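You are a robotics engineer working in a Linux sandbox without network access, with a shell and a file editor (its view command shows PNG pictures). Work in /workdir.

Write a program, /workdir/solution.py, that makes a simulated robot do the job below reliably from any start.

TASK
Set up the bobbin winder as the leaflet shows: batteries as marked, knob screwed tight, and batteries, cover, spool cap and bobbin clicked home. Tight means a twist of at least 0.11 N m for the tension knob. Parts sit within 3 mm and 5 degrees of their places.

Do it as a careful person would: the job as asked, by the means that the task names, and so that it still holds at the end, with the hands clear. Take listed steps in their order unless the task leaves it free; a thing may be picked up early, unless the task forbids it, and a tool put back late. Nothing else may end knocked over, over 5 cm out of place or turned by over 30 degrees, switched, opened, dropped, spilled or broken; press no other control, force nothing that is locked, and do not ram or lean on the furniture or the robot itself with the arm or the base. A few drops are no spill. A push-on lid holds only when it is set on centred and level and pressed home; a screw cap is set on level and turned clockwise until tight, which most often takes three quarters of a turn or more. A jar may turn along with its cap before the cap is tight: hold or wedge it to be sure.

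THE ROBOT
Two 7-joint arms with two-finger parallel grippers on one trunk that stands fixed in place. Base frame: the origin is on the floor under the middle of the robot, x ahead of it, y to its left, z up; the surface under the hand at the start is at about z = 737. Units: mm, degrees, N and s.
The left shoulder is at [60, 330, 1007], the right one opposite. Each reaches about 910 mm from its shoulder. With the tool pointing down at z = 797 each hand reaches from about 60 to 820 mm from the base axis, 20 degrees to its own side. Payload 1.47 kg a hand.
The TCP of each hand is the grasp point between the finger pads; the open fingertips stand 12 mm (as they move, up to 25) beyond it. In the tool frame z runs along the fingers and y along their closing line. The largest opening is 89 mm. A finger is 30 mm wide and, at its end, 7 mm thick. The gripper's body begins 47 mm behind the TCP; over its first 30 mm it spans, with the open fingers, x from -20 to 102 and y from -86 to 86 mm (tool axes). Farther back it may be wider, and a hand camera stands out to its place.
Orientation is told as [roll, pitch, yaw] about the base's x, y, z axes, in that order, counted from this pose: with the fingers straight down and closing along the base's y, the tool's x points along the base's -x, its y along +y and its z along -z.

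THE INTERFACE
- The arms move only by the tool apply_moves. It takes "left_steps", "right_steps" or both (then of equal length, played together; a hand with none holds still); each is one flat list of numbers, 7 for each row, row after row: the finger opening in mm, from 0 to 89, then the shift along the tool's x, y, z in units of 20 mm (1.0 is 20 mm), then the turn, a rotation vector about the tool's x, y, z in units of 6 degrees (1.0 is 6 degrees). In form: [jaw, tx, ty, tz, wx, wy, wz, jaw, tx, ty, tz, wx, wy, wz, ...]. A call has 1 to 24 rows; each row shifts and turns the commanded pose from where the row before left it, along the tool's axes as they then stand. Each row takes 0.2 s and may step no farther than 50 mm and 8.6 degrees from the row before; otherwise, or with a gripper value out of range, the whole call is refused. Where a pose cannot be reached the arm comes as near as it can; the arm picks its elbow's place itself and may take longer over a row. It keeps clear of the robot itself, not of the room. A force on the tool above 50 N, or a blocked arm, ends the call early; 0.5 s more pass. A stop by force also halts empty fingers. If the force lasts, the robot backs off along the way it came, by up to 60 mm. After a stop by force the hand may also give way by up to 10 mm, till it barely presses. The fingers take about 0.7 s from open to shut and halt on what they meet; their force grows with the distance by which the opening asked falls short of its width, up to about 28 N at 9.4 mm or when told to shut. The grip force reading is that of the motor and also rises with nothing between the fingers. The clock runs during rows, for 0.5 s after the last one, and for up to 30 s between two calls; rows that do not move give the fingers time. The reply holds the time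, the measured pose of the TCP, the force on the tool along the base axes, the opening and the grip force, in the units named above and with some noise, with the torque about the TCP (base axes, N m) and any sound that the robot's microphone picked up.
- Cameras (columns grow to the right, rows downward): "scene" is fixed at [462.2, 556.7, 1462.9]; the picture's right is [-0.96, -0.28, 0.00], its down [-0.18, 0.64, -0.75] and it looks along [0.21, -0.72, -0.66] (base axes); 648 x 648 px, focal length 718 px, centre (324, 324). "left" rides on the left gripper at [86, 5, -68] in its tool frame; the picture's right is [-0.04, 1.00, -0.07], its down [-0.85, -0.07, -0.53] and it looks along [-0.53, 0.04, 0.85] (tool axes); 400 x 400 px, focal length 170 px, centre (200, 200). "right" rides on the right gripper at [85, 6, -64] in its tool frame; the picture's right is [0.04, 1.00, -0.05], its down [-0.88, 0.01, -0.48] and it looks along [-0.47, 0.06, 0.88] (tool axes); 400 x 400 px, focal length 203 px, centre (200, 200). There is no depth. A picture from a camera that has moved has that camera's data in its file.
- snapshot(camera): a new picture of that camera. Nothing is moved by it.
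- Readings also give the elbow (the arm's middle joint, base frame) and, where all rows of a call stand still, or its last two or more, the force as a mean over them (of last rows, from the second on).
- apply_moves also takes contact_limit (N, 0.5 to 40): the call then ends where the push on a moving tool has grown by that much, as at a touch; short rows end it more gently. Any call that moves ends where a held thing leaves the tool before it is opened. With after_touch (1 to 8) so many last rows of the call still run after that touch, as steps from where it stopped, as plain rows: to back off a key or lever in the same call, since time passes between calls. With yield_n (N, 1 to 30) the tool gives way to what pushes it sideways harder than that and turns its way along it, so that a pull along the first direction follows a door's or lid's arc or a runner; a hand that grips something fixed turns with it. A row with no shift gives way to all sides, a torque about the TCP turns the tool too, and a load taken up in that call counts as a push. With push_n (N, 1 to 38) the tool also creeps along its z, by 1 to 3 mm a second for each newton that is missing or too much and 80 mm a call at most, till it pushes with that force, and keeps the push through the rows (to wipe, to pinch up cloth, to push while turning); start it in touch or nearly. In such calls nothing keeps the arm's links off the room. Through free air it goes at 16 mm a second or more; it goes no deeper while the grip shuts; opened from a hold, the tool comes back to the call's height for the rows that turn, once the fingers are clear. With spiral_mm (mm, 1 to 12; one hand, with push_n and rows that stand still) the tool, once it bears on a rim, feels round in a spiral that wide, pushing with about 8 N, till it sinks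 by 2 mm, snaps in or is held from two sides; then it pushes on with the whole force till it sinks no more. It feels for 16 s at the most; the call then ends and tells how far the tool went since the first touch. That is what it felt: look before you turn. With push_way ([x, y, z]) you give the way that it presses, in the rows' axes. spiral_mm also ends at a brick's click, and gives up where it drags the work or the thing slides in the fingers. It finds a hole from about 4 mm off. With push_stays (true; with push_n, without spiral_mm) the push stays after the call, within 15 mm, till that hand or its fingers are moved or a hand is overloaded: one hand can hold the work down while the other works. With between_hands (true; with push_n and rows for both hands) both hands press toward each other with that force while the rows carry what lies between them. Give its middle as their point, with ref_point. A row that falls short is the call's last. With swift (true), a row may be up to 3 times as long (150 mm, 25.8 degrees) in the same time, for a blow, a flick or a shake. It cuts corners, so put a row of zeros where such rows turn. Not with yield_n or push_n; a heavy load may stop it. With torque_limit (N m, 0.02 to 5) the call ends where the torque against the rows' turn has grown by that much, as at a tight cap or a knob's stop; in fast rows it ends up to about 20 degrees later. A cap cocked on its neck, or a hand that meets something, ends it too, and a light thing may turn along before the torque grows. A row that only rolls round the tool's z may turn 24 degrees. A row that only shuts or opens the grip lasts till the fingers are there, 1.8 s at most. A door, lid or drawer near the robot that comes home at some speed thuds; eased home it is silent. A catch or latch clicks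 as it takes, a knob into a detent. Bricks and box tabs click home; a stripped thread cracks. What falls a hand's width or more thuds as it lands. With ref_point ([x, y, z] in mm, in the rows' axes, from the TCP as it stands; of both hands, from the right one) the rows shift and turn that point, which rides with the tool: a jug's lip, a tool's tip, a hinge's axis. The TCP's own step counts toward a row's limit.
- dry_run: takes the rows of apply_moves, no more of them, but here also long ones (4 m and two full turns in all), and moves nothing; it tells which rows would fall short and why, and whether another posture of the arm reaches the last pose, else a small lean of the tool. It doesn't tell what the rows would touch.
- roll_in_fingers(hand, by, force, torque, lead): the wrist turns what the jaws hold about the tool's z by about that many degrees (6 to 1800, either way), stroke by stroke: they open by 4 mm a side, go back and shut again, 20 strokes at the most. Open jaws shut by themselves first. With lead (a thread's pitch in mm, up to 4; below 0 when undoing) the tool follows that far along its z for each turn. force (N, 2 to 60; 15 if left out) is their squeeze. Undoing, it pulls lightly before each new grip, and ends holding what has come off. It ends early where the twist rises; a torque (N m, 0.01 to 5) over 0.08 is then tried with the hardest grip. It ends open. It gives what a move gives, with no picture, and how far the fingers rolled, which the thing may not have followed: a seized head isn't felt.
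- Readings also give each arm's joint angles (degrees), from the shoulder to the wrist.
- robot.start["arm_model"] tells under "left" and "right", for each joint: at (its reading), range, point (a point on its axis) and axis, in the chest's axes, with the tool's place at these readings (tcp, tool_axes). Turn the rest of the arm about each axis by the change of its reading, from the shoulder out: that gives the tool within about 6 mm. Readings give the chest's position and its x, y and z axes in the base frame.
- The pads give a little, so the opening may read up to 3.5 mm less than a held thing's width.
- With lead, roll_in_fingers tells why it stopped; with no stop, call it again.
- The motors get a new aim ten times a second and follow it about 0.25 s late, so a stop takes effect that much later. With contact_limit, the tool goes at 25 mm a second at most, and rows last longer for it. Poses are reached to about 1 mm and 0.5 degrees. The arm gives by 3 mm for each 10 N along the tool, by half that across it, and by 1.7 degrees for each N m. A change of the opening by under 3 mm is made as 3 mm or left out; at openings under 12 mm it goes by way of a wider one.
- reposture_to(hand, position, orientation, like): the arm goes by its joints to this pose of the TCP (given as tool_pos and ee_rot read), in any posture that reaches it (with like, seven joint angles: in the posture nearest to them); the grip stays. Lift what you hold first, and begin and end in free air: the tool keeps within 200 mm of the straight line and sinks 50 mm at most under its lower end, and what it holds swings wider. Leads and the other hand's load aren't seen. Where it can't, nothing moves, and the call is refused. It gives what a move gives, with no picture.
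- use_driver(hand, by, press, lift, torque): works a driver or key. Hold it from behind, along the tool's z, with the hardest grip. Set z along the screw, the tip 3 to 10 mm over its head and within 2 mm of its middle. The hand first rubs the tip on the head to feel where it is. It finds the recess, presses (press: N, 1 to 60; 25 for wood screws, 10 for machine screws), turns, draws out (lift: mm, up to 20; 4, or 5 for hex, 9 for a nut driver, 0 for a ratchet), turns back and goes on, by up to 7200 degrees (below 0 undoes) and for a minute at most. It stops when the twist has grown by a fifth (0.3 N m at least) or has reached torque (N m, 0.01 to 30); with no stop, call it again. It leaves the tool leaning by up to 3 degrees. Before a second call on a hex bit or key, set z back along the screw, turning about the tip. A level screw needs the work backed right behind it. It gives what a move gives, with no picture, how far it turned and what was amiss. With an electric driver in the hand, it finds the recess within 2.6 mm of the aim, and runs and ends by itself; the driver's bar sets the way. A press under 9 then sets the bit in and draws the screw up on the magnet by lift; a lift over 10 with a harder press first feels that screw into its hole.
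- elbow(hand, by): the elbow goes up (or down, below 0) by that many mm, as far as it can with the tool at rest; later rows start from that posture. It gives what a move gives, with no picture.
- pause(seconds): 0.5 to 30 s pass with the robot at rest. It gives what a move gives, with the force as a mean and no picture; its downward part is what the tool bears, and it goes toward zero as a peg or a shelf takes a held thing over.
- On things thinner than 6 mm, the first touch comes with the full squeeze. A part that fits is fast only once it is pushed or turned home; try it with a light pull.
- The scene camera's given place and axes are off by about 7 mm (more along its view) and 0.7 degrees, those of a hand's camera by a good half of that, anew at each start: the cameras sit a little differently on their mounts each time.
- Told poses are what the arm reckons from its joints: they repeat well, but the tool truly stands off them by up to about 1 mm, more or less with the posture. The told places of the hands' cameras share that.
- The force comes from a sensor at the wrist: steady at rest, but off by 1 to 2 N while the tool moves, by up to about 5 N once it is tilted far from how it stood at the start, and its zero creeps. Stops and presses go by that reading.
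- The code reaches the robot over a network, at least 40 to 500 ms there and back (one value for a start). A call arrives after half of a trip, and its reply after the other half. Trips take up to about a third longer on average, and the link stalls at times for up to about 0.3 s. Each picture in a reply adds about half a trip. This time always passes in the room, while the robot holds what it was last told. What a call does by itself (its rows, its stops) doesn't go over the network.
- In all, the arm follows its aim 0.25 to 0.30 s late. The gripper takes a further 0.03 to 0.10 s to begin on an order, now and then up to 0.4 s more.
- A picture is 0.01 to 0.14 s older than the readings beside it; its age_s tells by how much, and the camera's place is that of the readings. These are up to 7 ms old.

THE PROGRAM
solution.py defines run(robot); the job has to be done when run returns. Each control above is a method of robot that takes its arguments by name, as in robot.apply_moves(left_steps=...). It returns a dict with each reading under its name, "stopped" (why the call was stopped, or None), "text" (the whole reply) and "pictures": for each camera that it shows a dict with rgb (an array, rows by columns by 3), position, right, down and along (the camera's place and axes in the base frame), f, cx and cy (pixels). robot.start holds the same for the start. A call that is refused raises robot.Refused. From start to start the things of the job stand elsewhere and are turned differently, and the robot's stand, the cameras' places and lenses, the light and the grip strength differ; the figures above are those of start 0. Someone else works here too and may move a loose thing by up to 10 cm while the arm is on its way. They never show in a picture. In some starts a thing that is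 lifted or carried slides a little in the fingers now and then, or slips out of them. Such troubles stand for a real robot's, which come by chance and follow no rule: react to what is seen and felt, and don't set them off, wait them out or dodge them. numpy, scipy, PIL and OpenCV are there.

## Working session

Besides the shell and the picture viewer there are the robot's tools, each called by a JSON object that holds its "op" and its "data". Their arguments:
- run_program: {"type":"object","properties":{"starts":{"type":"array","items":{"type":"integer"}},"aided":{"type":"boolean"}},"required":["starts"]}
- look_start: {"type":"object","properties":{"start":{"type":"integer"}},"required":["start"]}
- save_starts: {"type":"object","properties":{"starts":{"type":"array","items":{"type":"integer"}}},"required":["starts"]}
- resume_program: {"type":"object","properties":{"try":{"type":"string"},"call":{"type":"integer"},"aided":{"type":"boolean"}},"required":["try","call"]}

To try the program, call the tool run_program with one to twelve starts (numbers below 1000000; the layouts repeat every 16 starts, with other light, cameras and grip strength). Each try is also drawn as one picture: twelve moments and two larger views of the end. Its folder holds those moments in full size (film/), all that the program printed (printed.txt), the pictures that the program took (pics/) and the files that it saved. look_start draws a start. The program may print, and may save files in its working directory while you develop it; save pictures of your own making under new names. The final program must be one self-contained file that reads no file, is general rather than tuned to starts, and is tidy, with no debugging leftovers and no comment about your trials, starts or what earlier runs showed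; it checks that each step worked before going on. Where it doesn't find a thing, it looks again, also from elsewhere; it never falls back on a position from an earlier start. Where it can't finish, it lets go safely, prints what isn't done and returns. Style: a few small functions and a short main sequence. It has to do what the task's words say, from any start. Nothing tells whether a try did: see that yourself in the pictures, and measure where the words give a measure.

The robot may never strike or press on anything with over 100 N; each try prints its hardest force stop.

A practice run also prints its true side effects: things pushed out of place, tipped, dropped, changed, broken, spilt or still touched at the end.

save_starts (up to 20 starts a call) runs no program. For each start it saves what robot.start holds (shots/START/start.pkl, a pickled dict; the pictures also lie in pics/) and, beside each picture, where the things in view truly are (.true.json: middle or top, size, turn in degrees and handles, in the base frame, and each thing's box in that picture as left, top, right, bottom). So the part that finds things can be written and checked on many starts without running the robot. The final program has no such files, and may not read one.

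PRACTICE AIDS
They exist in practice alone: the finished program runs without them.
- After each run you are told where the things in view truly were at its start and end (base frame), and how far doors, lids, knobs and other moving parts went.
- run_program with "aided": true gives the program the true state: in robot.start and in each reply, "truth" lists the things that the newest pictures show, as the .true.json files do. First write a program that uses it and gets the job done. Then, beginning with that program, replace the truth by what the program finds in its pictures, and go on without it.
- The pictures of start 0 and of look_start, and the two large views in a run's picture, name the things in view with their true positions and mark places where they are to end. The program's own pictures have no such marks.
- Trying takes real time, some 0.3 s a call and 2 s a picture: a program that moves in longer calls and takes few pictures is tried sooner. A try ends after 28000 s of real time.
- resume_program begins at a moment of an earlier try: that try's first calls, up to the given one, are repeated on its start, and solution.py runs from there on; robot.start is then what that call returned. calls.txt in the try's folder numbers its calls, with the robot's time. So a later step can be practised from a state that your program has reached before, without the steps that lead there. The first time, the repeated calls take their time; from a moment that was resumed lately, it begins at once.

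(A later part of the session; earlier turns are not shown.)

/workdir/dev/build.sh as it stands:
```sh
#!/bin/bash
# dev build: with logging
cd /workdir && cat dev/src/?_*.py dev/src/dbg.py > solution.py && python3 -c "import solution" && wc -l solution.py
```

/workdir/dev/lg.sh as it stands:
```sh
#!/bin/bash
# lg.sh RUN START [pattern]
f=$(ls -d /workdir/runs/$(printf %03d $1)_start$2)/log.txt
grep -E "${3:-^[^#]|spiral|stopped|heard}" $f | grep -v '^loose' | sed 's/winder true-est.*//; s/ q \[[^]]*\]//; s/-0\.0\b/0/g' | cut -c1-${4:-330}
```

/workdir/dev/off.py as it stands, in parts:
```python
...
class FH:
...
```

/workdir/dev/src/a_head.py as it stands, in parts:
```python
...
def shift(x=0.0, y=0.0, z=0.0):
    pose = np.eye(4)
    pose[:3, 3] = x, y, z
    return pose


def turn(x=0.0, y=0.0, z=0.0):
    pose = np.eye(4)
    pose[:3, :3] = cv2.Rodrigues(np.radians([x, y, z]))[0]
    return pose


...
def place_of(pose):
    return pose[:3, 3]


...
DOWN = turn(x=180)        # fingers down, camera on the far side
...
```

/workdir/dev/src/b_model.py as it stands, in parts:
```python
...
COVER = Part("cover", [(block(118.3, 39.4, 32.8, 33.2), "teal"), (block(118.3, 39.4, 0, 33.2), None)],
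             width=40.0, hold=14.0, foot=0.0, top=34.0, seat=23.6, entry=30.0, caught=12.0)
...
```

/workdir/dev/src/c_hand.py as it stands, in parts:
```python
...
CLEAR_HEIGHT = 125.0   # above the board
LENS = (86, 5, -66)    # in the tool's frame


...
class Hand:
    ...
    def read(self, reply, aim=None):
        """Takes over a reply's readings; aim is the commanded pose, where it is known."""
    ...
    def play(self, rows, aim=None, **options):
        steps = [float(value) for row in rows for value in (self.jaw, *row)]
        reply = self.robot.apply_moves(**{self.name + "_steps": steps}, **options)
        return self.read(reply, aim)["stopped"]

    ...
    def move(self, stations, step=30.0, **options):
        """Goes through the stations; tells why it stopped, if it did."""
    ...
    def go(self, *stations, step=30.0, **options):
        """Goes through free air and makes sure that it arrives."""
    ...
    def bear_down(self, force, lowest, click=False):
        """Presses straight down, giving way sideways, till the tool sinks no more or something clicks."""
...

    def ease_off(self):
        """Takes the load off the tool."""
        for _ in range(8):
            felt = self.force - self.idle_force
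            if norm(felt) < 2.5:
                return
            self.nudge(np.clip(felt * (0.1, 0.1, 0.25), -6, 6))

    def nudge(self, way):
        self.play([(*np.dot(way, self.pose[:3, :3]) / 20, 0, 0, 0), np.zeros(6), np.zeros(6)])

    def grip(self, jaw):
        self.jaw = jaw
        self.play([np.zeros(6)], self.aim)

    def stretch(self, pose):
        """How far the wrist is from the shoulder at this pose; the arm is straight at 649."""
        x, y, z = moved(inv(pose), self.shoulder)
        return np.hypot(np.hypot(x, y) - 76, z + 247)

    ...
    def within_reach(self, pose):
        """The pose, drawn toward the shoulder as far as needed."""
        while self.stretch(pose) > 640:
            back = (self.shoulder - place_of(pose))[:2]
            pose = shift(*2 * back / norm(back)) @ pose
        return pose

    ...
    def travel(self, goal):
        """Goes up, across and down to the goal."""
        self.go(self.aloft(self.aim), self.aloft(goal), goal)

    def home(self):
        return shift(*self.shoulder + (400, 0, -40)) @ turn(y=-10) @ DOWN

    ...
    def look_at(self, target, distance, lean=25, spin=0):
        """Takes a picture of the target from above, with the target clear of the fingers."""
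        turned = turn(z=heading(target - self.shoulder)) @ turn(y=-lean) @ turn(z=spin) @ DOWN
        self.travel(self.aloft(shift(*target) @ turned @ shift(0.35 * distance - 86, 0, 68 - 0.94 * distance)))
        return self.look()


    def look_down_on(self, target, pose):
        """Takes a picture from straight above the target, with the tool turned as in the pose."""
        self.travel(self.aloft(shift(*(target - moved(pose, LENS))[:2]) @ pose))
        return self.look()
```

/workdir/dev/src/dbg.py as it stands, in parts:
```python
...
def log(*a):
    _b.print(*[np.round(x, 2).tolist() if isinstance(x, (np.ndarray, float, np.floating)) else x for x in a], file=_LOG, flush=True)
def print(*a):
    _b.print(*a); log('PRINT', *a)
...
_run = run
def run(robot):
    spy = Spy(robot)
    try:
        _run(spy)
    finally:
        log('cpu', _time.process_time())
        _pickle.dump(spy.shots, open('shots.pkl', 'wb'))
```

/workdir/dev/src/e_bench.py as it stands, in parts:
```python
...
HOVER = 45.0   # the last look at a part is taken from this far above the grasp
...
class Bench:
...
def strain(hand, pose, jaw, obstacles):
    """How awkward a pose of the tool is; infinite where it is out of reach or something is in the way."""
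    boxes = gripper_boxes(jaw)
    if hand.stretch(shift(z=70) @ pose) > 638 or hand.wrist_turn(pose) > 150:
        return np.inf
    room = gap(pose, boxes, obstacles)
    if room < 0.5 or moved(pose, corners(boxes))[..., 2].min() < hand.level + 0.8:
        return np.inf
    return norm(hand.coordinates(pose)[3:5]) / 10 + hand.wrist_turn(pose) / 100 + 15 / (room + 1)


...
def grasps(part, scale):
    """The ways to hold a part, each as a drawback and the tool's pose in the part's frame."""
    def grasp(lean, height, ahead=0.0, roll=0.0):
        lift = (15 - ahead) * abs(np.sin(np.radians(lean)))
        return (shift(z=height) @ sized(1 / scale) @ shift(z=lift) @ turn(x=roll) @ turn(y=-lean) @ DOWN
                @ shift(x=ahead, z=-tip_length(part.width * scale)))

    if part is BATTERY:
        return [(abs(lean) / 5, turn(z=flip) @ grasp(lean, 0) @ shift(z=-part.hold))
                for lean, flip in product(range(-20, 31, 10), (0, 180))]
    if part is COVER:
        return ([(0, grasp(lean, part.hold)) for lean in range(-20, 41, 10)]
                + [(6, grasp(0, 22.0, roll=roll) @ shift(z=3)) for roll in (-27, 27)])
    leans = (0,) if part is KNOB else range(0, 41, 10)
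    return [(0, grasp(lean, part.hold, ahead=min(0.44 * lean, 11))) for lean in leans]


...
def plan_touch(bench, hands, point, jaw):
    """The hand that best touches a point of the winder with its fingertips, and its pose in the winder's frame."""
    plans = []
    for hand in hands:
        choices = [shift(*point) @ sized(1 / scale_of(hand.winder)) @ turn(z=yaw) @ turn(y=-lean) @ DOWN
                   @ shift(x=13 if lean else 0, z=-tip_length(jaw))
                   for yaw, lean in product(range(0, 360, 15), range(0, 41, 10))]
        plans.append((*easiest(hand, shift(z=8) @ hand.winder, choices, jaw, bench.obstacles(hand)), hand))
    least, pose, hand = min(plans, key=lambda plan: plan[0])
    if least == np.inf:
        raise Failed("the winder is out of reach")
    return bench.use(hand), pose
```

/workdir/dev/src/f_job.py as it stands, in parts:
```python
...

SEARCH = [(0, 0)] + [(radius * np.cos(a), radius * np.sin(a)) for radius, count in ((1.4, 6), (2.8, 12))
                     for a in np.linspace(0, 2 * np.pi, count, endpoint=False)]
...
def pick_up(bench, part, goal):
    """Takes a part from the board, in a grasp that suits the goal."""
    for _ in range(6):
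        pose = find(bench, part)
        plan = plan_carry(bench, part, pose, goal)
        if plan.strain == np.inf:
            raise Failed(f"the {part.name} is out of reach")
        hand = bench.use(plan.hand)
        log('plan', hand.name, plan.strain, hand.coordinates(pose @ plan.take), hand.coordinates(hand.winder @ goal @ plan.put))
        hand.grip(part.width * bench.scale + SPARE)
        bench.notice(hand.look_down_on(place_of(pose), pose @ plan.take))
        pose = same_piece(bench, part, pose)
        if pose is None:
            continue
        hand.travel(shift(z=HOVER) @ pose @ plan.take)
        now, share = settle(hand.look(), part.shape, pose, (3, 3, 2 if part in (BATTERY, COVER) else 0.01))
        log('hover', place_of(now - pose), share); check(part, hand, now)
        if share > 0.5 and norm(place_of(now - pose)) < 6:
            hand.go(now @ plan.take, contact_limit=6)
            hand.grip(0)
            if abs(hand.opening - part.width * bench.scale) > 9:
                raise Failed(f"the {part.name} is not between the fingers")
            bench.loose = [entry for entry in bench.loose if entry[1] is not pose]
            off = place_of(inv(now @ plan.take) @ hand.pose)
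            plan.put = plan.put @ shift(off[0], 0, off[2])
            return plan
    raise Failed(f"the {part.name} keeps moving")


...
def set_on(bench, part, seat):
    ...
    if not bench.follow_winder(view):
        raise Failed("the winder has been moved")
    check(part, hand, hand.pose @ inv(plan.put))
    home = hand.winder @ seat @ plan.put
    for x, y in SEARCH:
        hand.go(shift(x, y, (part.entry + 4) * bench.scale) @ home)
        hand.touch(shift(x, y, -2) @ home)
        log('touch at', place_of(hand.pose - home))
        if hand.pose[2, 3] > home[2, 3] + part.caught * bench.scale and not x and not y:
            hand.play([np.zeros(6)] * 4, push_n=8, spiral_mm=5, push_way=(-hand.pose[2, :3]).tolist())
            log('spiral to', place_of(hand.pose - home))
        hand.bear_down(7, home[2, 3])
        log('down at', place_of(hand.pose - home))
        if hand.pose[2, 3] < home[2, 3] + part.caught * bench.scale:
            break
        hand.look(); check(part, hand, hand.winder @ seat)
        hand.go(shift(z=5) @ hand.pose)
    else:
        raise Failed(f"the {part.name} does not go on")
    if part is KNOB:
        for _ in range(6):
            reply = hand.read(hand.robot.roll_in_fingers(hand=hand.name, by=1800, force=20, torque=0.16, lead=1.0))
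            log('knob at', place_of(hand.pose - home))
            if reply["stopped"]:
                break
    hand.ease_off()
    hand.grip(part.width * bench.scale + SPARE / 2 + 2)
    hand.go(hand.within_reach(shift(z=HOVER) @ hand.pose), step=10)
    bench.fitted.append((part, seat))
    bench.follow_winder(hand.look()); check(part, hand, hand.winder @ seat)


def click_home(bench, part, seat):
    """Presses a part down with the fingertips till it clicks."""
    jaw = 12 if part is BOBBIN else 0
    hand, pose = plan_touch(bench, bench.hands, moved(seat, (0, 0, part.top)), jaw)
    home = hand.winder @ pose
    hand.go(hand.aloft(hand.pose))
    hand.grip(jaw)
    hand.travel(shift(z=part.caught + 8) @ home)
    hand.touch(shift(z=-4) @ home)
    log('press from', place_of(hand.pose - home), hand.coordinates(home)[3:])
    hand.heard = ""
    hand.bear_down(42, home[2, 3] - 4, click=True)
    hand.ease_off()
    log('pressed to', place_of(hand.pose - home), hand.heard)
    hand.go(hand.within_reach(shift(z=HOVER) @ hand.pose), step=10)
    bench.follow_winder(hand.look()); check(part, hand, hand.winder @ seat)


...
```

```bash
cd /workdir && for s in 0 5; do echo START $s; dev/lg.sh 11 $s '^(plan|touched|touch at|pressed|press from|hover|spiral|winder)' 150; done; echo START 1;  dev/lg.sh 11 1 '^(==|touch at|down|pressed|hover|spiral|knob)|spiral_mm' 420; echo START 2; dev/lg.sh 11 2 '^(==|plan|hover|TRUE)' | sed -n '/= cover/,$p' | head -7
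```

```text
START 0
touched 0.16 [681.23, -115.84, 792.94, 0, 0, 35.31]
touched 1.57 [685.91, -114.2, 796.03, 2.01, -19.9, 5.75]
plan left 9.48 [736.53, 169.8, 779.31, 0, 0, 4.93] [706.51, -115.14, 811.34, -3.99, -24.68, 80.81]
hover [1.95, -0.43, 0.0] 0.8
winder [689.83, -86.8, 746.96] -9.52 moved [1.54, -1.59, 0.0] 0.63
touch at [0.29, 0.85, 9.03]
winder [690.16, -86.59, 746.96] -9.32 moved [0.33, 0.21, 0.0] 0.76
press from [-0.48, -0.37, 8.1] [0, 0, 20.16]
pressed to [0.72, -0.57, -0.4] snap
winder [688.93, -86.57, 745.52] -9.51 moved [-1.08, 1.68, 0.0] 0.97
plan left 9.02 [734.72, 111.82, 779.24, -4.94, 0.8, -9.24] [717.3, -62.39, 812.01, -3.13, -19.75, 81.01]
hover [2.31, -0.85, 0.0] 0.76
winder [690.03, -85.9, 746.96] -9.25 moved [0.97, -1.0, 0.0] 0.84
touch at [0.0, 0.16, 9.6]
winder [689.55, -86.06, 746.96] -9.26 moved [-0.48, -0.16, 0.0] 0.93
press from [0.26, -0.31, 7.91] [3.46, -9.38, 20.22]
pressed to [-0.14, -0.21, -0.19] snap
winder [689.05, -86.36, 745.52] -9.5 moved [-0.36, 1.36, 0.0] 0.96
START 5
touched 0.4 [702.66, -59.32, 803.9, 0, 0, 37.29]
touched 0.52 [705.11, -58.55, 807.48, 2.41, -19.85, 6.91]
plan left 9.6 [762.67, 248.99, 791.48, -1.44, -9.9, -8.26] [731.2, -56.56, 826.73, -12.1, -13.28, -99.38]
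hover [0.88, -0.47, 0.0] 0.67
winder [708.71, -28.54, 756.09] -8.07 moved [1.14, -0.42, 0.0] 0.88
touch at [-0.07, 0.19, 9.0]
winder [708.39, -28.5, 756.09] -8.02 moved [-0.32, 0.04, 0.0] 0.93
press from [-0.6, 0.72, 7.36] [3.79, -9.25, 22.27]
pressed to [-0.8, 1.02, 0.16] snap
winder [709.0, -27.93, 755.23] -7.67 moved [-0.71, 0.74, 0.0] 0.95
plan left 10.52 [750.69, 165.81, 791.48, -1.42, -9.9, -8.15] [736.41, -6.68, 826.15, 7.37, -21.01, 83.82]
hover [1.47, -0.31, 0.0] 0.8
winder [709.03, -28.41, 756.09] -7.99 moved [1.35, -0.65, 0.0] 0.79
touch at [0.15, 0.61, 9.1]
winder [708.81, -28.5, 756.09] -8.2 moved [-0.23, -0.09, 0.0] 0.88
press from [0.77, -0.04, 7.6] [-12.37, -15.72, -38.2]
pressed to [1.27, -0.24, -0.5] snap
winder [708.75, -27.93, 756.09] -7.92 moved [-0.05, 0.58, 0.0] 0.87
START 1
===== battery
hover [0.15, -0.3, 0.0] 0.73
touch at [0.28, 0.18, 8.21]
down at [0.28, -0.42, 7.51]
pressed to [0.34, 0.51, -0.6] snap
===== battery
hover [0.67, -0.1, 0.0] 0.65
touch at [0.23, -0.46, 8.11]
down at [0.23, -0.46, 7.81]
pressed to [0.22, 0.29, -0.6] snap
===== cover
hover [-0.56, -0.49, 0.0] 0.76
touch at [0.01, -0.59, 1.49]
down at [0.01, -0.89, 1.19]
pressed to [-1.49, 1.07, 0.04] snap
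===== tension knob
hover [0.72, -0.18, 0.0] 0.82
touch at [0.44, 0.08, 4.83]
down at [0.54, 0.08, 4.83]
knob at [0.84, -0.32, 3.43]
knob at [-0.36, -0.32, 1.33]
knob at [-0.06, -0.22, 0.73]
===== spool
hover [0.25, 0.34, 0.0] 0.78
touch at [0.4, -0.01, 0.24]
down at [0.5, 0.09, 0.24]
===== spool cap
hover [0.14, -0.39, 0.0] 0.98
touch at [0.19, 0.06, 9.75]
#231 t535.7 r apply4 {'push_n': 8, 'spiral_mm': 5} [585.8, 54.2, 856.8] [0.0, 0.6, -147.1] F [0.1, 0.3, 1.5] M [-0.09, 0.05, -0.01] jaw 14.7 28.2 the right tool went since the first touch: [-1.2, -1.0, -8.9] stopped in row 4 (right hand): it sank and bears again, or is held from two sides; the commanded pose is now the measured one
spiral to [-0.91, -0.74, 0.95]
down at [-0.61, -0.84, 0.85]
pressed to [-0.76, 0.77, -0.31] snap
===== bobbin
hover [0.15, -0.14, 0.0] 0.86
touch at [-0.16, 0, 1.06]
down at [0.04, 0.1, 0.96]
pressed to [0.06, -0.26, 0.67] snap
START 2
===== cover
plan left 16.27 [752.22, 144.42, 782.44, -8.25, -25.71, -107.79] [656.21, -95.7, 813.33, -1.72, -26.94, -93.66]
plan left 16.29 [757.8, 155.44, 782.44, -8.49, -25.63, -108.34] [656.21, -95.7, 813.33, -1.72, -26.94, -93.66]
hover [-3.12, -3.4, 0.0] 0.46
TRUE cover true-est [-3.56, -12.57, -1.68] dyaw 179 tilt 0 in winder [107.76, 233.8, 17.14] 
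plan left 16.3 [759.71, 160.94, 782.44, -8.47, -25.64, -108.27] [656.21, -95.7, 813.33, -1.72, -26.94, -93.66]
hover [-2.43, -0.11, 0.0] 0.49
```

```bash
cd /workdir/dev && cat > t.py <<'E'
from off import *
h=FH('left')
def reach(off,lean,roll,z=765,lim=642):
    for d in range(950,600,-2):
        T=shift(60+d,330,z)@turn(z=off)@turn(x=roll)@turn(y=-lean)@DOWN@shift(z=-24)
        if max(h.stretch(T),h.stretch(shift(z=60)@T))<lim: return d
for roll in (0,-10,-20,-28):
    print('roll',roll)
    for off in (0,30,45,55,65,75,90): print('  ',off,[reach(off,l,roll) for l in (0,10,20,30,40,50,60)])
E
python3 t.py; cd ..; grep -n shot runs/011_start2/log.txt | tail -12 | awk '{printf "%s:%s ",$3,$5}'; python3 dev/mont.py 11:2 "[22,23,24,25]" 4 400
```

```text
roll 0
   0 [710, 758, 804, 840, 868, 884, 890]
   30 [710, 752, 790, 824, 848, 864, 876]
   45 [710, 744, 776, 802, 822, 834, 842]
   55 [710, 738, 762, 784, 798, 808, 812]
   65 [710, 730, 748, 762, 770, 774, 774]
   75 [710, 722, 732, 738, 742, 738, 732]
   90 [710, 710, 706, 702, 694, 682, 668]
roll -10
   0 [710, 758, 802, 840, 868, 884, 890]
   30 [734, 776, 812, 842, 862, 876, 882]
   45 [744, 778, 806, 830, 844, 854, 858]
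   55 [750, 776, 800, 816, 826, 832, 830]
   65 [754, 774, 788, 800, 804, 802, 796]
   75 [758, 768, 776, 778, 776, 768, 756]
   90 [758, 758, 752, 744, 730, 712, 692]
roll -20
   0 [706, 754, 800, 836, 866, 884, 890]
   30 [756, 796, 830, 856, 874, 884, 888]
   45 [776, 808, 834, 852, 864, 870, 870]
   55 [786, 812, 832, 844, 852, 852, 846]
   65 [794, 812, 826, 832, 832, 826, 816]
   75 [800, 810, 816, 814, 808, 796, 778]
   90 [804, 802, 794, 782, 764, 742, 714]
roll -28
   0 [702, 750, 796, 834, 862, 882, 890]
   30 [770, 810, 842, 866, 882, 888, 890]
   45 [796, 828, 852, 868, 876, 880, 878]
   55 [812, 836, 852, 862, 868, 866, 858]
   65 [822, 840, 850, 854, 852, 844, 830]
   75 [830, 838, 842, 838, 830, 814, 794]
   90 [834, 832, 822, 808, 788, 762, 730]
21:click_home<run 22:look_down_on<pick_up 23:look_down_on<pick_up 24:pick_up<set_on 25:look_down_on<pick_up 26:pick_up<set_on 27:look_down_on<pick_up 28:pick_up<set_on 29:look_down_on<pick_up 30:pick_up<set_on 31:look_down_on<pick_up 32:pick_up<set_on 
```

View /workdir/pics/v.png

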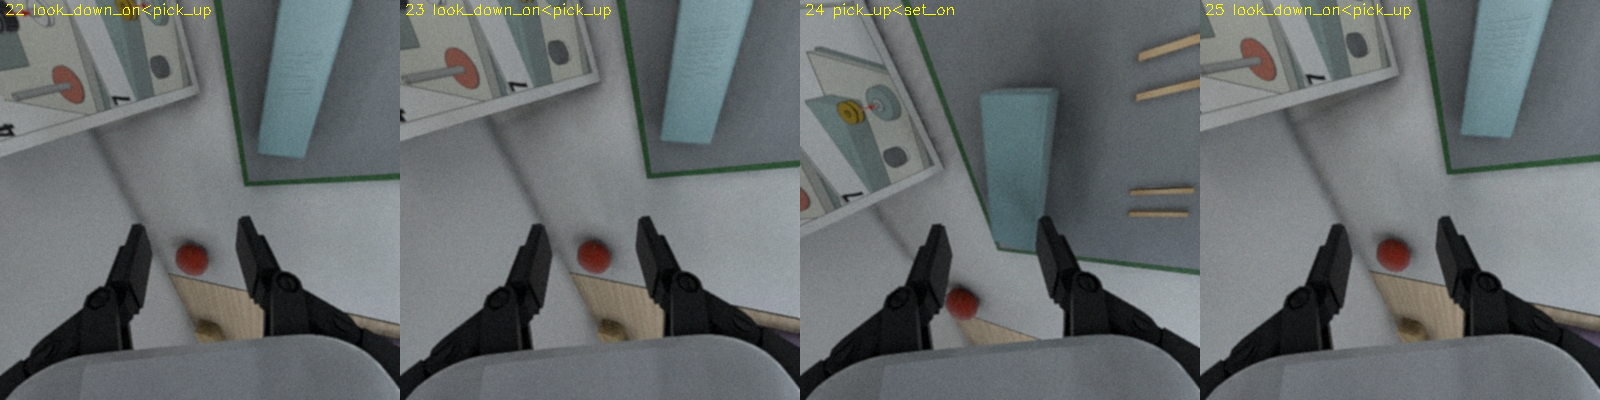

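```bash
cd /workdir/dev && python3 - <<'E'
p='/workdir/dev/src/f_job.py'; s=open(p).read()
s=s.replace("hand.look_down_on(place_of(pose), pose @ plan.take)","hand.look_at(place_of(pose), 220)")
s=s.replace("hand.travel(shift(z=HOVER) @ pose @ plan.take)","hand.travel(pose @ plan.take @ shift(z=-HOVER))")
s=s.replace("hand.go(hand.within_reach(shift(z=HOVER) @ hand.pose), step=10)","hand.go(hand.pose @ shift(z=-HOVER), step=10)")
open(p,'w').write(s)
p='/workdir/dev/src/c_hand.py'; s=open(p).read()
s=s[:s.index("\n    def look_down_on")].replace("LENS = (86, 5, -66)    # in the tool's frame\n","")
open(p,'w').write(s)
p='/workdir/dev/src/e_bench.py'; s=open(p).read()
s=s.replace('''                + [(6, grasp(0, 22.0, roll=roll) @ shift(z=3)) for roll in (-27, 27)])''',
'''                + [(6 + lean / 10, grasp(lean, part.top - 2.5 - 20 * abs(np.tan(np.radians(roll))), 0.44 * lean, roll) @ shift(z=2.5))
                   for lean, roll in product((0, 10, 20), (-26, -20, 20, 26))])''')
s=s.replace("x=13 if lean","x=15 if lean").replace("shift(z=70) @ pose) > 638","shift(z=60) @ pose) > 640")
open(p,'w').write(s)
E
./build.sh
```

```text
923 solution.py
```

{"op": "run_program", "data": {"starts": [0,5,2], "aided": true}}

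```text
start 0: the program ran to its end; ended at 777 s after 326 calls; force stops 0; side effects: none; picture: runs/012_start0/film.png
truly, at the start (base frame, mm): large thread spool middle [736.0, -309.0, 773.0], turned -158.0 degrees; battery middle [735.0, 109.0, 758.0], turned 171.0 degrees; battery middle [736.0, 170.0, 758.0], turned -176.0 degrees; battery cover middle [846.0, 117.0, 763.0], turned 104.0 degrees; tension knob middle [655.0, -282.0, 755.0], turned 18.0 degrees; spool cap middle [726.0, -362.0, 754.0], turned 96.0 degrees; large bobbin middle [612.0, -336.0, 751.0], turned -119.0 degrees; bobbin winder middle [688.0, -86.0, 791.0], turned -99.0 degrees; green-edged project board middle [708.0, -90.0, 743.0], turned -99.0 degrees
truly, at the end (base frame, mm): large thread spool middle [669.0, -13.0, 798.0], turned -146.0 degrees; battery cover middle [719.0, -91.0, 786.0], turned 80.0 degrees; tension knob middle [656.0, -77.0, 789.0], turned -10.0 degrees; spool cap middle [669.0, -13.0, 834.0], turned 128.0 degrees; large bobbin middle [649.0, -143.0, 790.0], turned -90.0 degrees; bobbin winder middle [689.0, -86.0, 791.0], turned -100.0 degrees; green-edged project board middle [708.0, -89.0, 743.0], turned -99.0 degrees

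start 5: the program ran to its end; ended at 631 s after 332 calls; force stops 0; side effects: none; picture: runs/012_start5/film.png
truly, at the start (base frame, mm): large thread spool middle [760.0, -230.0, 783.0], turned -113.0 degrees; battery middle [755.0, 165.0, 768.0], turned 172.0 degrees; battery middle [767.0, 249.0, 768.0], turned -8.0 degrees; battery cover middle [869.0, 185.0, 773.0], turned -80.0 degrees; tension knob middle [661.0, -207.0, 764.0], turned 58.0 degrees; spool cap middle [766.0, -302.0, 764.0], turned 76.0 degrees; large bobbin middle [638.0, -282.0, 761.0], turned -62.0 degrees; orange thread reel middle [611.0, 717.0, 764.0], turned -98.0 degrees; case middle [821.0, 713.0, 771.0], turned -98.0 degrees
truly, at the end (base frame, mm): large thread spool middle [681.0, 47.0, 810.0], turned -88.0 degrees; battery cover middle [736.0, -34.0, 798.0], turned -99.0 degrees; tension knob middle [669.0, -20.0, 801.0], turned 108.0 degrees; spool cap middle [682.0, 47.0, 848.0], turned 92.0 degrees; large bobbin middle [662.0, -89.0, 802.0], turned -55.0 degrees; bobbin winder middle [703.0, -29.0, 803.0], turned -99.0 degrees

start 2: the program ran to its end; ended at 735 s after 317 calls; force stops 0; side effects: none; picture: runs/012_start2/film.png
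truly, at the start (base frame, mm): large thread spool middle [701.0, -297.0, 767.0], turned -165.0 degrees; battery middle [664.0, 100.0, 752.0], turned 176.0 degrees; battery middle [670.0, 184.0, 752.0], turned 176.0 degrees; battery cover middle [762.0, 142.0, 757.0], turned -109.0 degrees; tension knob middle [613.0, -259.0, 748.0], turned 86.0 degrees; spool cap middle [691.0, -355.0, 748.0], turned 162.0 degrees; large bobbin middle [603.0, -377.0, 745.0], turned -108.0 degrees; orange thread reel middle [482.0, 643.0, 749.0], turned -94.0 degrees; case middle [691.0, 654.0, 756.0], turned -94.0 degrees
truly, at the end (base frame, mm): large thread spool middle [599.0, -19.0, 794.0], turned -144.0 degrees; battery cover middle [664.0, -92.0, 782.0], turned -91.0 degrees; tension knob middle [596.0, -88.0, 785.0], turned -26.0 degrees; spool cap middle [600.0, -19.0, 832.0], turned -172.0 degrees; large bobbin middle [598.0, -157.0, 786.0], turned -91.0 degrees; bobbin winder middle [631.0, -92.0, 787.0], turned -91.0 degrees; orange thread reel middle [482.0, 643.0, 749.0], turned -94.0 degrees; green-edged project board middle [652.0, -95.0, 736.0], turned -94.0 degrees
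```

```bash
cd /workdir && for s in 0 5 2; do echo START $s; dev/lg.sh 12 $s '^(==|plan|touch at|down|pressed|hover|spiral|knob|TRUE cover)' 170 | sed -n '/= cover/,$p' | head -42; done
```

```text
START 0
===== cover
plan left 17.04 [836.6, 115.69, 789.42, -3.93, -27.45, -78.54] [709.98, -89.24, 818.81, -14.34, -23.74, -101.54]
hover [-0.52, -0.14, 0.0] 0.55
TRUE cover true-est [0.66, -0.12, -0.14] dyaw 0 tilt 0 in winder [124.92, 226.35, 17.09] 
TRUE cover true-est [-0.22, -0.43, -0.86] dyaw 0 tilt 0 in winder [124.92, 226.35, 116.58] 
TRUE cover true-est [-0.35, -0.6, -1.09] dyaw 0 tilt 1 in winder [32.55, 0.07, 84.42] 
touch at [0.47, 0.22, 1.75]
down at [0.77, -0.08, 1.65]
TRUE cover true-est [0.06, -0.3, 0.43] dyaw -1 tilt 0 in winder [31.56, -0.09, 41.21] 
pressed to [-1.01, -1.43, -0.27] snap
TRUE cover true-est [-0.56, 1.14, 0.28] dyaw 1 tilt 0 in winder [31.56, -0.09, 40.2] 
===== tension knob
plan right 2.05 [654.3, -282.99, 773.3, 0, 0, 4.73] [656.63, -78.47, 812.17, 0, 0, 20.31]
hover [-0.05, 0.46, 0.0] 0.83
touch at [0.09, -0.37, 6.25]
down at [0.09, -0.37, 6.15]
knob at [-0.31, -0.47, 3.15]
knob at [-0.41, -0.77, 0.15]
knob at [-0.31, -0.47, -0.55]
===== spool
plan right 2.06 [735.41, -310.36, 797.68, 0, 0, 7.83] [668.98, -14.02, 837.79, 0, 0, 20.25]
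hover [0.37, 0.41, 0.0] 0.87
touch at [0.36, -0.32, 0.18]
down at [0.46, -0.12, 0.08]
===== spool cap
plan right 2.67 [724.73, -362.02, 776.33, 0, 0.0, -11.63] [669.26, -13.43, 858.94, 0, 0, 20.15]
hover [-0.21, 0.33, 0.0] 0.98
touch at [-0.12, -0.44, 9.17]
spiral to [-0.42, -0.94, 0.87]
down at [-0.22, -0.84, 0.77]
pressed to [-1.15, -0.43, -0.49] snap
===== bobbin
plan right 1.98 [611.1, -335.68, 772.33, 0, 0.0, -2.31] [649.08, -142.53, 815.42, 0, 0, 20.09]
hover [-0.37, 0.6, 0.0] 0.95
touch at [-0.07, -0.46, 11.88]
spiral to [0.73, -0.06, 7.18]
down at [0.73, -0.06, 7.18]
pressed to [-0.52, 0.02, 0.26] snap
START 5
===== cover
plan left 17.1 [858.65, 182.76, 799.38, -5.95, -27.09, -82.78] [731.51, -32.16, 830.4, -13.76, -24.08, -100.15]
hover [-0.45, -0.38, 0.0] 0.57
TRUE cover true-est [0.9, 0.54, -0.04] dyaw -180 tilt 0 in winder [123.61, 222.22, 17.14] 
TRUE cover true-est [0.07, 0.82, -0.49] dyaw -180 tilt 0 in winder [123.61, 222.22, 114.29] 
TRUE cover true-est [0.01, 0.59, -0.44] dyaw 180 tilt 0 in winder [31.65, 0.6, 83.81] 
touch at [-0.63, -0.39, 21.81]
spiral to [-6.93, -2.99, 1.31]
down at [-6.93, -2.99, 1.31]
TRUE cover true-est [-0.63, 0.65, 1.23] dyaw -180 tilt 0 in winder [30.85, 0.06, 41.9] 
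pressed to [0.3, -1.36, 0.39] snap
TRUE cover true-est [-1.07, 0.04, 0.05] dyaw 180 tilt 0 in winder [30.85, 0.06, 40.95] 
===== tension knob
plan right 2.1 [661.41, -207.67, 783.42, 0, 0, 3.98] [669.44, -20.59, 824.45, 0, 0, 21.15]
hover [-0.25, 0.75, 0.0] 0.96
touch at [0.32, 0.06, 9.12]
spiral to [-0.78, -0.14, 4.52]
down at [-0.78, -0.24, 4.52]
knob at [-0.38, -0.54, 2.52]
knob at [-0.28, 0.56, 1.32]
===== spool
plan right 3.61 [760.62, -229.73, 811.31, 2.0, -9.8, 11.53] [682.32, 47.21, 853.65, 5.89, -8.08, 36.11]
hover [0.34, 0.33, 0.0] 0.65
touch at [0.24, 0.33, -0.02]
down at [0.24, 0.43, -0.02]
===== spool cap
plan right 4.86 [766.68, -301.9, 788.89, 3.57, -9.34, 20.89] [682.13, 47.86, 876.09, 5.87, -8.09, 35.98]
hover [0.13, 0.26, 0.0] 1.0
touch at [-0.25, 0.23, 0.85]
down at [-0.05, 0.43, 0.75]
pressed to [-1.66, 0.61, -0.05] snap
===== bobbin
plan right 1.93 [639.14, -282.49, 782.4, 0, 0.0, -0.3] [662.96, -89.06, 827.88, 0, 0, 21.09]
hover [0.03, 0.11, 0.0] 0.95
touch at [0.64, -0.19, 13.51]
spiral to [0.54, 0.41, 7.91]
down at [0.54, 0.41, 7.91]
pressed to [-2.19, -0.42, 0.5] snap
START 2
===== cover
plan left 14.22 [753.5, 143.42, 785.82, -6.21, -19.01, -108.1] [659.28, -96.35, 816.74, -1.33, -19.96, -93.82]
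hover [-1.15, -0.02, 0.0] 0.63
TRUE cover true-est [1.14, 0.43, -1.26] dyaw 179 tilt 0 in winder [106.81, 233.73, 17.14] 
TRUE cover true-est [0.08, 0.65, -1.71] dyaw -180 tilt 0 in winder [105.86, 233.67, 99.05] 
TRUE cover true-est [-0.66, 0.3, -1.79] dyaw 180 tilt 0 in winder [31.48, 0.29, 83.81] 
touch at [-0.13, -0.2, 22.08]
spiral to [-3.03, 4.9, 1.78]
down at [-3.03, 4.9, 1.78]
TRUE cover true-est [-1.35, 0.65, 0.09] dyaw 179 tilt 0 in winder [30.49, -0.42, 41.9] 
pressed to [-1.06, -0.01, -0.06] snap
TRUE cover true-est [-0.38, 0.03, 0.17] dyaw -179 tilt 0 in winder [31.44, -0.4, 40.95] 
===== tension knob
plan right 2.06 [613.46, -258.25, 767.42, 0, 0, 1.97] [596.82, -86.88, 808.32, 0, 0, 28.2]
hover [-0.01, 0.16, 0.0] 0.9
touch at [0.25, 0.23, 8.44]
down at [-0.45, -0.27, 6.34]
knob at [-0.55, -0.77, 3.84]
knob at [-0.25, -1.47, 0.24]
knob at [-0.35, -1.37, -0.16]
===== spool
plan right 1.56 [701.17, -296.59, 793.0, 0, 0, 5.91] [600.2, -19.22, 835.2, 0, 0, 28.35]
hover [0.38, 0.38, 0.0] 0.64
touch at [0.31, 0.09, 0.17]
down at [0.51, 0.19, 0.07]
===== spool cap
plan right 2.52 [690.8, -353.73, 770.66, 0, 0, 1.73] [599.84, -18.1, 857.56, 0, 0, 28.31]
hover [-0.38, 0.38, 0.0] 1.0
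touch at [0.36, -0.06, 10.83]
spiral to [-0.54, -0.06, 1.53]
down at [-0.44, -0.16, 1.13]
pressed to [-1.39, 0.53, -0.09] snap
===== bobbin
plan right 1.97 [602.8, -376.35, 766.4, 0, 0.0, -9.48] [598.53, -155.12, 811.74, 0, 0, 13.42]
hover [0.15, -0.04, 0.0] 0.97
touch at [0.53, 0.24, 13.05]
spiral to [0.33, -0.46, -0.45]
down at [0.33, -0.46, -0.45]
pressed to [-4.18, -1.58, 0.36] 
```

```bash
cd /workdir
for s in 5 2; do echo START $s; grep -B1 -A4 -m1 'touch at.*, 2[12]\.' runs/012_start$s/log.txt | sed 's/ q \[[^]]*\]//' | cut -c1-420; done; tail -32 runs/012_start2/log.txt | sed 's/ q \[[^]]*\]//' | cut -c1-200; grep heard runs/012_start2/log.txt | sed 's/ q \[[^]]*\]//' | cut -c1-330 | tail -2
```

```text
START 5
#152 t238.8 l apply14 {'contact_limit': 3.0} [731.3, -32.2, 846.0] [-26.4, 8.7, 77.7] F [-0.9, -0.1, -0.5] M [0.0, -0.02, 0.01] jaw 47.6 27.3 stopped in row 7 (left hand): the force on the tool changed by as much as was asked; the commanded pose now lies on the row's line, as far along as the tool got
touch at [-0.63, -0.39, 21.81]
#153 t257.6 l apply4 {'push_n': 8, 'spiral_mm': 5} [725.0, -34.8, 825.5] [-27.0, 7.8, 79.5] F [8.8, -3.1, 4.6] M [0.07, -0.11, -0.31] jaw 47.3 26.4 the left tool went since the first touch: [-6.3, -2.4, -0.6]
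spiral to [-6.93, -2.99, 1.31]
#154 t258.8 l apply3  [725.0, -34.8, 825.5] [-27.0, 7.8, 79.5] F [6.4, -2.5, 6.2] M [0.12, -0.07, -0.27] jaw 47.3 25.9
down at [-6.93, -2.99, 1.31]
START 2
#134 t255.2 l apply14 {'contact_limit': 3.0} [659.1, -97.7, 834.2] [-19.9, 0.0, 86.2] F [-1.1, 0.1, -0.2] M [0.05, 0.05, -0.06] jaw 44.9 27.8 stopped in row 6 (left hand): the force on the tool changed by as much as was asked; the commanded pose now lies on the row's line, as far along as the tool got
touch at [-0.13, -0.2, 22.08]
#135 t273.9 l apply4 {'push_n': 8, 'spiral_mm': 5} [656.2, -92.6, 813.9] [-20.1, 0.4, 88.5] F [-1.5, 2.0, 8.9] M [0.23, 0.02, 0.02] jaw 44.9 27.4 the left tool went since the first touch: [-2.6, 5.0, 0.0]
spiral to [-3.03, 4.9, 1.78]
#136 t275.4 l apply3  [656.2, -92.6, 813.9] [-20.1, 0.4, 88.5] F [-1.6, 2.1, 8.9] M [0.22, 0.03, 0.01] jaw 44.9 27.0
down at [-3.03, 4.9, 1.78]
#291 t694.4 r apply5  [597.9, -156.8, 831.9] [0.4, -0.3, -166.7] F [0.3, -0.4, -0.2] M [0.06, 0.05, -0.02] jaw 12.0 0.1
#292 t696.8 r apply8 {'contact_limit': 3.0} [599.0, -156.2, 817.0] [0.3, -0.3, -166.7] F [0.3, -0.6, 0.5] M [0.09, 0.06, -0.01] jaw 12.0 0.1 stopped in row 8 (right hand): the force on the tool change
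press from [0.32, 0.32, 0.26] [-0.0, -0.0, 13.35]
#293 t698.3 r apply3  [599.0, -156.2, 817.0] [0.3, -0.2, -166.7] F [-2.2, -1.5, 5.3] M [0.11, 0.12, 0.01] jaw 12.0 0.1
#294 t699.8 r apply3  [599.1, -156.2, 816.9] [0.3, -0.2, -166.7] F [-3.9, -2.0, 8.5] M [0.08, 0.17, 0.01] jaw 12.0 0.0
#295 t701.2 r apply3  [599.1, -156.1, 816.9] [0.3, -0.1, -166.7] F [-3.9, -1.8, 11.1] M [0.08, 0.17, 0.01] jaw 12.0 0.1
#296 t702.7 r apply3  [599.2, -156.0, 816.9] [0.3, -0.1, -166.7] F [-6.7, -2.9, 16.2] M [0.06, 0.24, 0.01] jaw 12.3 0.2
#297 t704.2 r apply3  [599.2, -155.9, 816.9] [0.3, 0.1, -166.7] F [-6.4, -2.7, 18.6] M [0.05, 0.27, 0.0] jaw 12.3 0.6
#298 t705.7 r apply3  [599.3, -155.9, 816.9] [0.3, 0.2, -166.7] F [-7.3, -2.9, 23.2] M [0.01, 0.32, -0.01] jaw 12.3 0.9
#299 t707.2 r apply3  [599.2, -155.8, 816.9] [0.3, 0.5, -166.7] F [-5.3, -1.9, 24.2] M [-0.02, 0.3, -0.02] jaw 12.3 0.1
#300 t708.7 r apply3  [599.3, -155.7, 816.8] [0.3, 0.5, -166.7] F [-7.5, -2.8, 28.9] M [-0.03, 0.38, -0.02] jaw 12.3 0.6
#301 t710.2 r apply3  [599.3, -155.7, 816.8] [0.3, 0.7, -166.7] F [-8.0, -2.7, 32.1] M [-0.07, 0.41, -0.02] jaw 12.3 1.2
#302 t711.6 r apply3  [599.3, -155.7, 816.8] [0.3, 1.0, -166.7] F [-6.1, -2.1, 35.0] M [-0.05, 0.38, -0.01] jaw 12.3 0.9
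#303 t713.1 r apply3  [599.2, -155.7, 816.9] [0.3, 1.0, -166.7] F [-7.9, -2.6, 38.3] M [-0.06, 0.44, 0.0] jaw 12.7 1.9
#304 t714.6 r apply3  [599.2, -155.8, 816.9] [0.2, 1.3, -166.7] F [-5.5, -1.9, 39.8] M [-0.03, 0.4, -0.02] jaw 12.7 1.5
#305 t716.1 r apply3  [599.2, -155.6, 816.9] [0.3, 1.3, -166.7] F [-5.9, -2.6, 41.5] M [-0.12, 0.4, -0.01] jaw 12.7 2.4
#306 t717.6 r apply3  [599.2, -155.8, 817.0] [0.3, 1.5, -166.7] F [1.5, -0.5, 30.2] M [-0.02, 0.23, 0.01] jaw 12.3 0.6
#307 t719.1 r apply3  [599.2, -156.0, 817.1] [0.2, 1.4, -166.7] F [5.1, 0.8, 20.7] M [0.06, 0.05, 0.01] jaw 12.3 0.6
#308 t720.5 r apply3  [598.6, -156.2, 817.0] [0.2, 1.4, -166.8] F [8.3, 1.8, 12.6] M [0.13, -0.07, -0.02] jaw 12.0 0.1
#309 t722.0 r apply3  [597.7, -156.7, 817.1] [0.2, 1.0, -166.8] F [6.6, 1.2, 9.5] M [0.13, -0.05, -0.02] jaw 12.0 0.2
#310 t723.5 r apply3  [596.4, -157.2, 817.0] [0.2, 0.7, -166.8] F [4.4, 1.3, 6.3] M [0.12, -0.04, -0.03] jaw 12.0 0.5
#311 t725.0 r apply3  [596.3, -157.2, 817.0] [0.2, 0.5, -166.8] F [3.0, 0.8, 5.9] M [0.13, 0.01, -0.04] jaw 12.0 0.1
#312 t726.5 r apply3  [595.3, -157.6, 817.0] [0.2, 0.3, -166.8] F [2.5, 0.7, 3.9] M [0.1, -0.04, -0.03] jaw 12.0 0.4
#313 t728.0 r apply3  [594.5, -158.1, 817.1] [0.3, 0.2, -166.8] F [2.0, 0.5, 2.8] M [0.09, -0.03, -0.03] jaw 12.0 0.4
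pressed to [-4.18, -1.58, 0.36] 
#314 t730.1 r apply6  [592.8, -158.1, 858.6] [0.4, -0.2, -166.7] F [0.3, -0.1, -0.4] M [0.03, 0.05, -0.02] jaw 12.0 0.1
#315 t731.4 r apply2  [594.5, -157.5, 861.6] [0.3, 0.2, -166.7] F [0.3, -0.4, -0.4] M [0.06, 0.03, -0.02] jaw 12.0 0.0
#316 shot 50 right click_home<run
winder [631.34, -91.64, 739.42] -1.61 moved [0.18, 0.13, 0.0] 0.96
TRUE bobbin true-est [-0.9, -0.59, -0.21] dyaw -89 tilt 0 in winder [-30.34, -62.44, 44.76] winder true-est [-0.34, -0.36, -0.42] 0.61
#317 t735.0 r apply11  [459.7, -330.3, 967.6] [0.1, 10.0, -179.9] F [0.3, -0.3, -0.4] M [0.05, 0.03, -0.01] jaw 12.0 0.0
cpu 4.96
#254 t633.4 l apply3  [599.3, -19.2, 865.6] [0.1, 0.6, 148.5] F [-5.6, 3.3, 21.9] M [0.13, 0.18, 0.01] jaw 0.0 21.7 heard: snap
#280 t678.3 r apply4 {'push_n': 8, 'spiral_mm': 5} [598.6, -156.7, 807.6] [-0.4, 0.6, -166.7] F [0.8, -0.5, 0.1] M [0.21, 0.02, 0.01] jaw 25.2 28.1 the right tool went since the first touch: [0.2, -0.2, -7.5] heard: snap stopped in row 4 (right hand): it sank and bears again, or is held from two sides; the commanded pose is now 
```

```bash
cd /workdir/dev && python3 - <<'E'
p='/workdir/dev/src/c_hand.py'; s=open(p).read()
a=s.index("    def ease_off(self):"); b=s.index("    def grip(self")
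s=s[:a]+'''    def ease_off(self):
        """Takes the load off the tool."""
        self.move([self.pose], step=4.0)

    def nudge(self, way):
        aim = shift(*way) @ self.aim
        if not self.play([(*np.dot(way, aim[:3, :3]) / 20, 0, 0, 0), np.zeros(6), np.zeros(6)]):
            self.aim = aim

    def feel_round(self, width):
        """Feels for a hole in a spiral, from the rim on which the tool bears."""
        self.play([np.zeros(6)] * 4, push_n=8, spiral_mm=width, push_way=(-self.pose[2, :3]).tolist())

'''+s[b:]
open(p,'w').write(s)
p='/workdir/dev/src/f_job.py'; s=open(p).read()
a=s.index("        if hand.pose[2, 3] > home[2, 3] + part.caught * bench.scale and not x"); b=s.index("        log('down at'")
s=s[:a]+'''        hand.bear_down(7, home[2, 3])
        if hand.pose[2, 3] > home[2, 3] + part.caught * bench.scale:
            log('stuck at', place_of(hand.pose - home))
            hand.feel_round(3)
            log('spiral to', place_of(hand.pose - home))
            hand.bear_down(7, home[2, 3])
'''+s[b:]
s=s.replace("((1.4, 6), (2.8, 12))","((3, 6),)")
s=s.replace('''    hand.bear_down(42, home[2, 3] - 4, click=True)
''','''    hand.bear_down(42, home[2, 3] - 4, click=part is not COVER)
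''')
open(p,'w').write(s)
p='/workdir/dev/src/dbg.py'; s=open(p).read()
s=s.replace('''        _run(spy)
''','''        _run(spy)
    except Failed as e:
        print('FAILED', e)
''')
open(p,'w').write(s)
E
./build.sh
```

```text
929 solution.py
```

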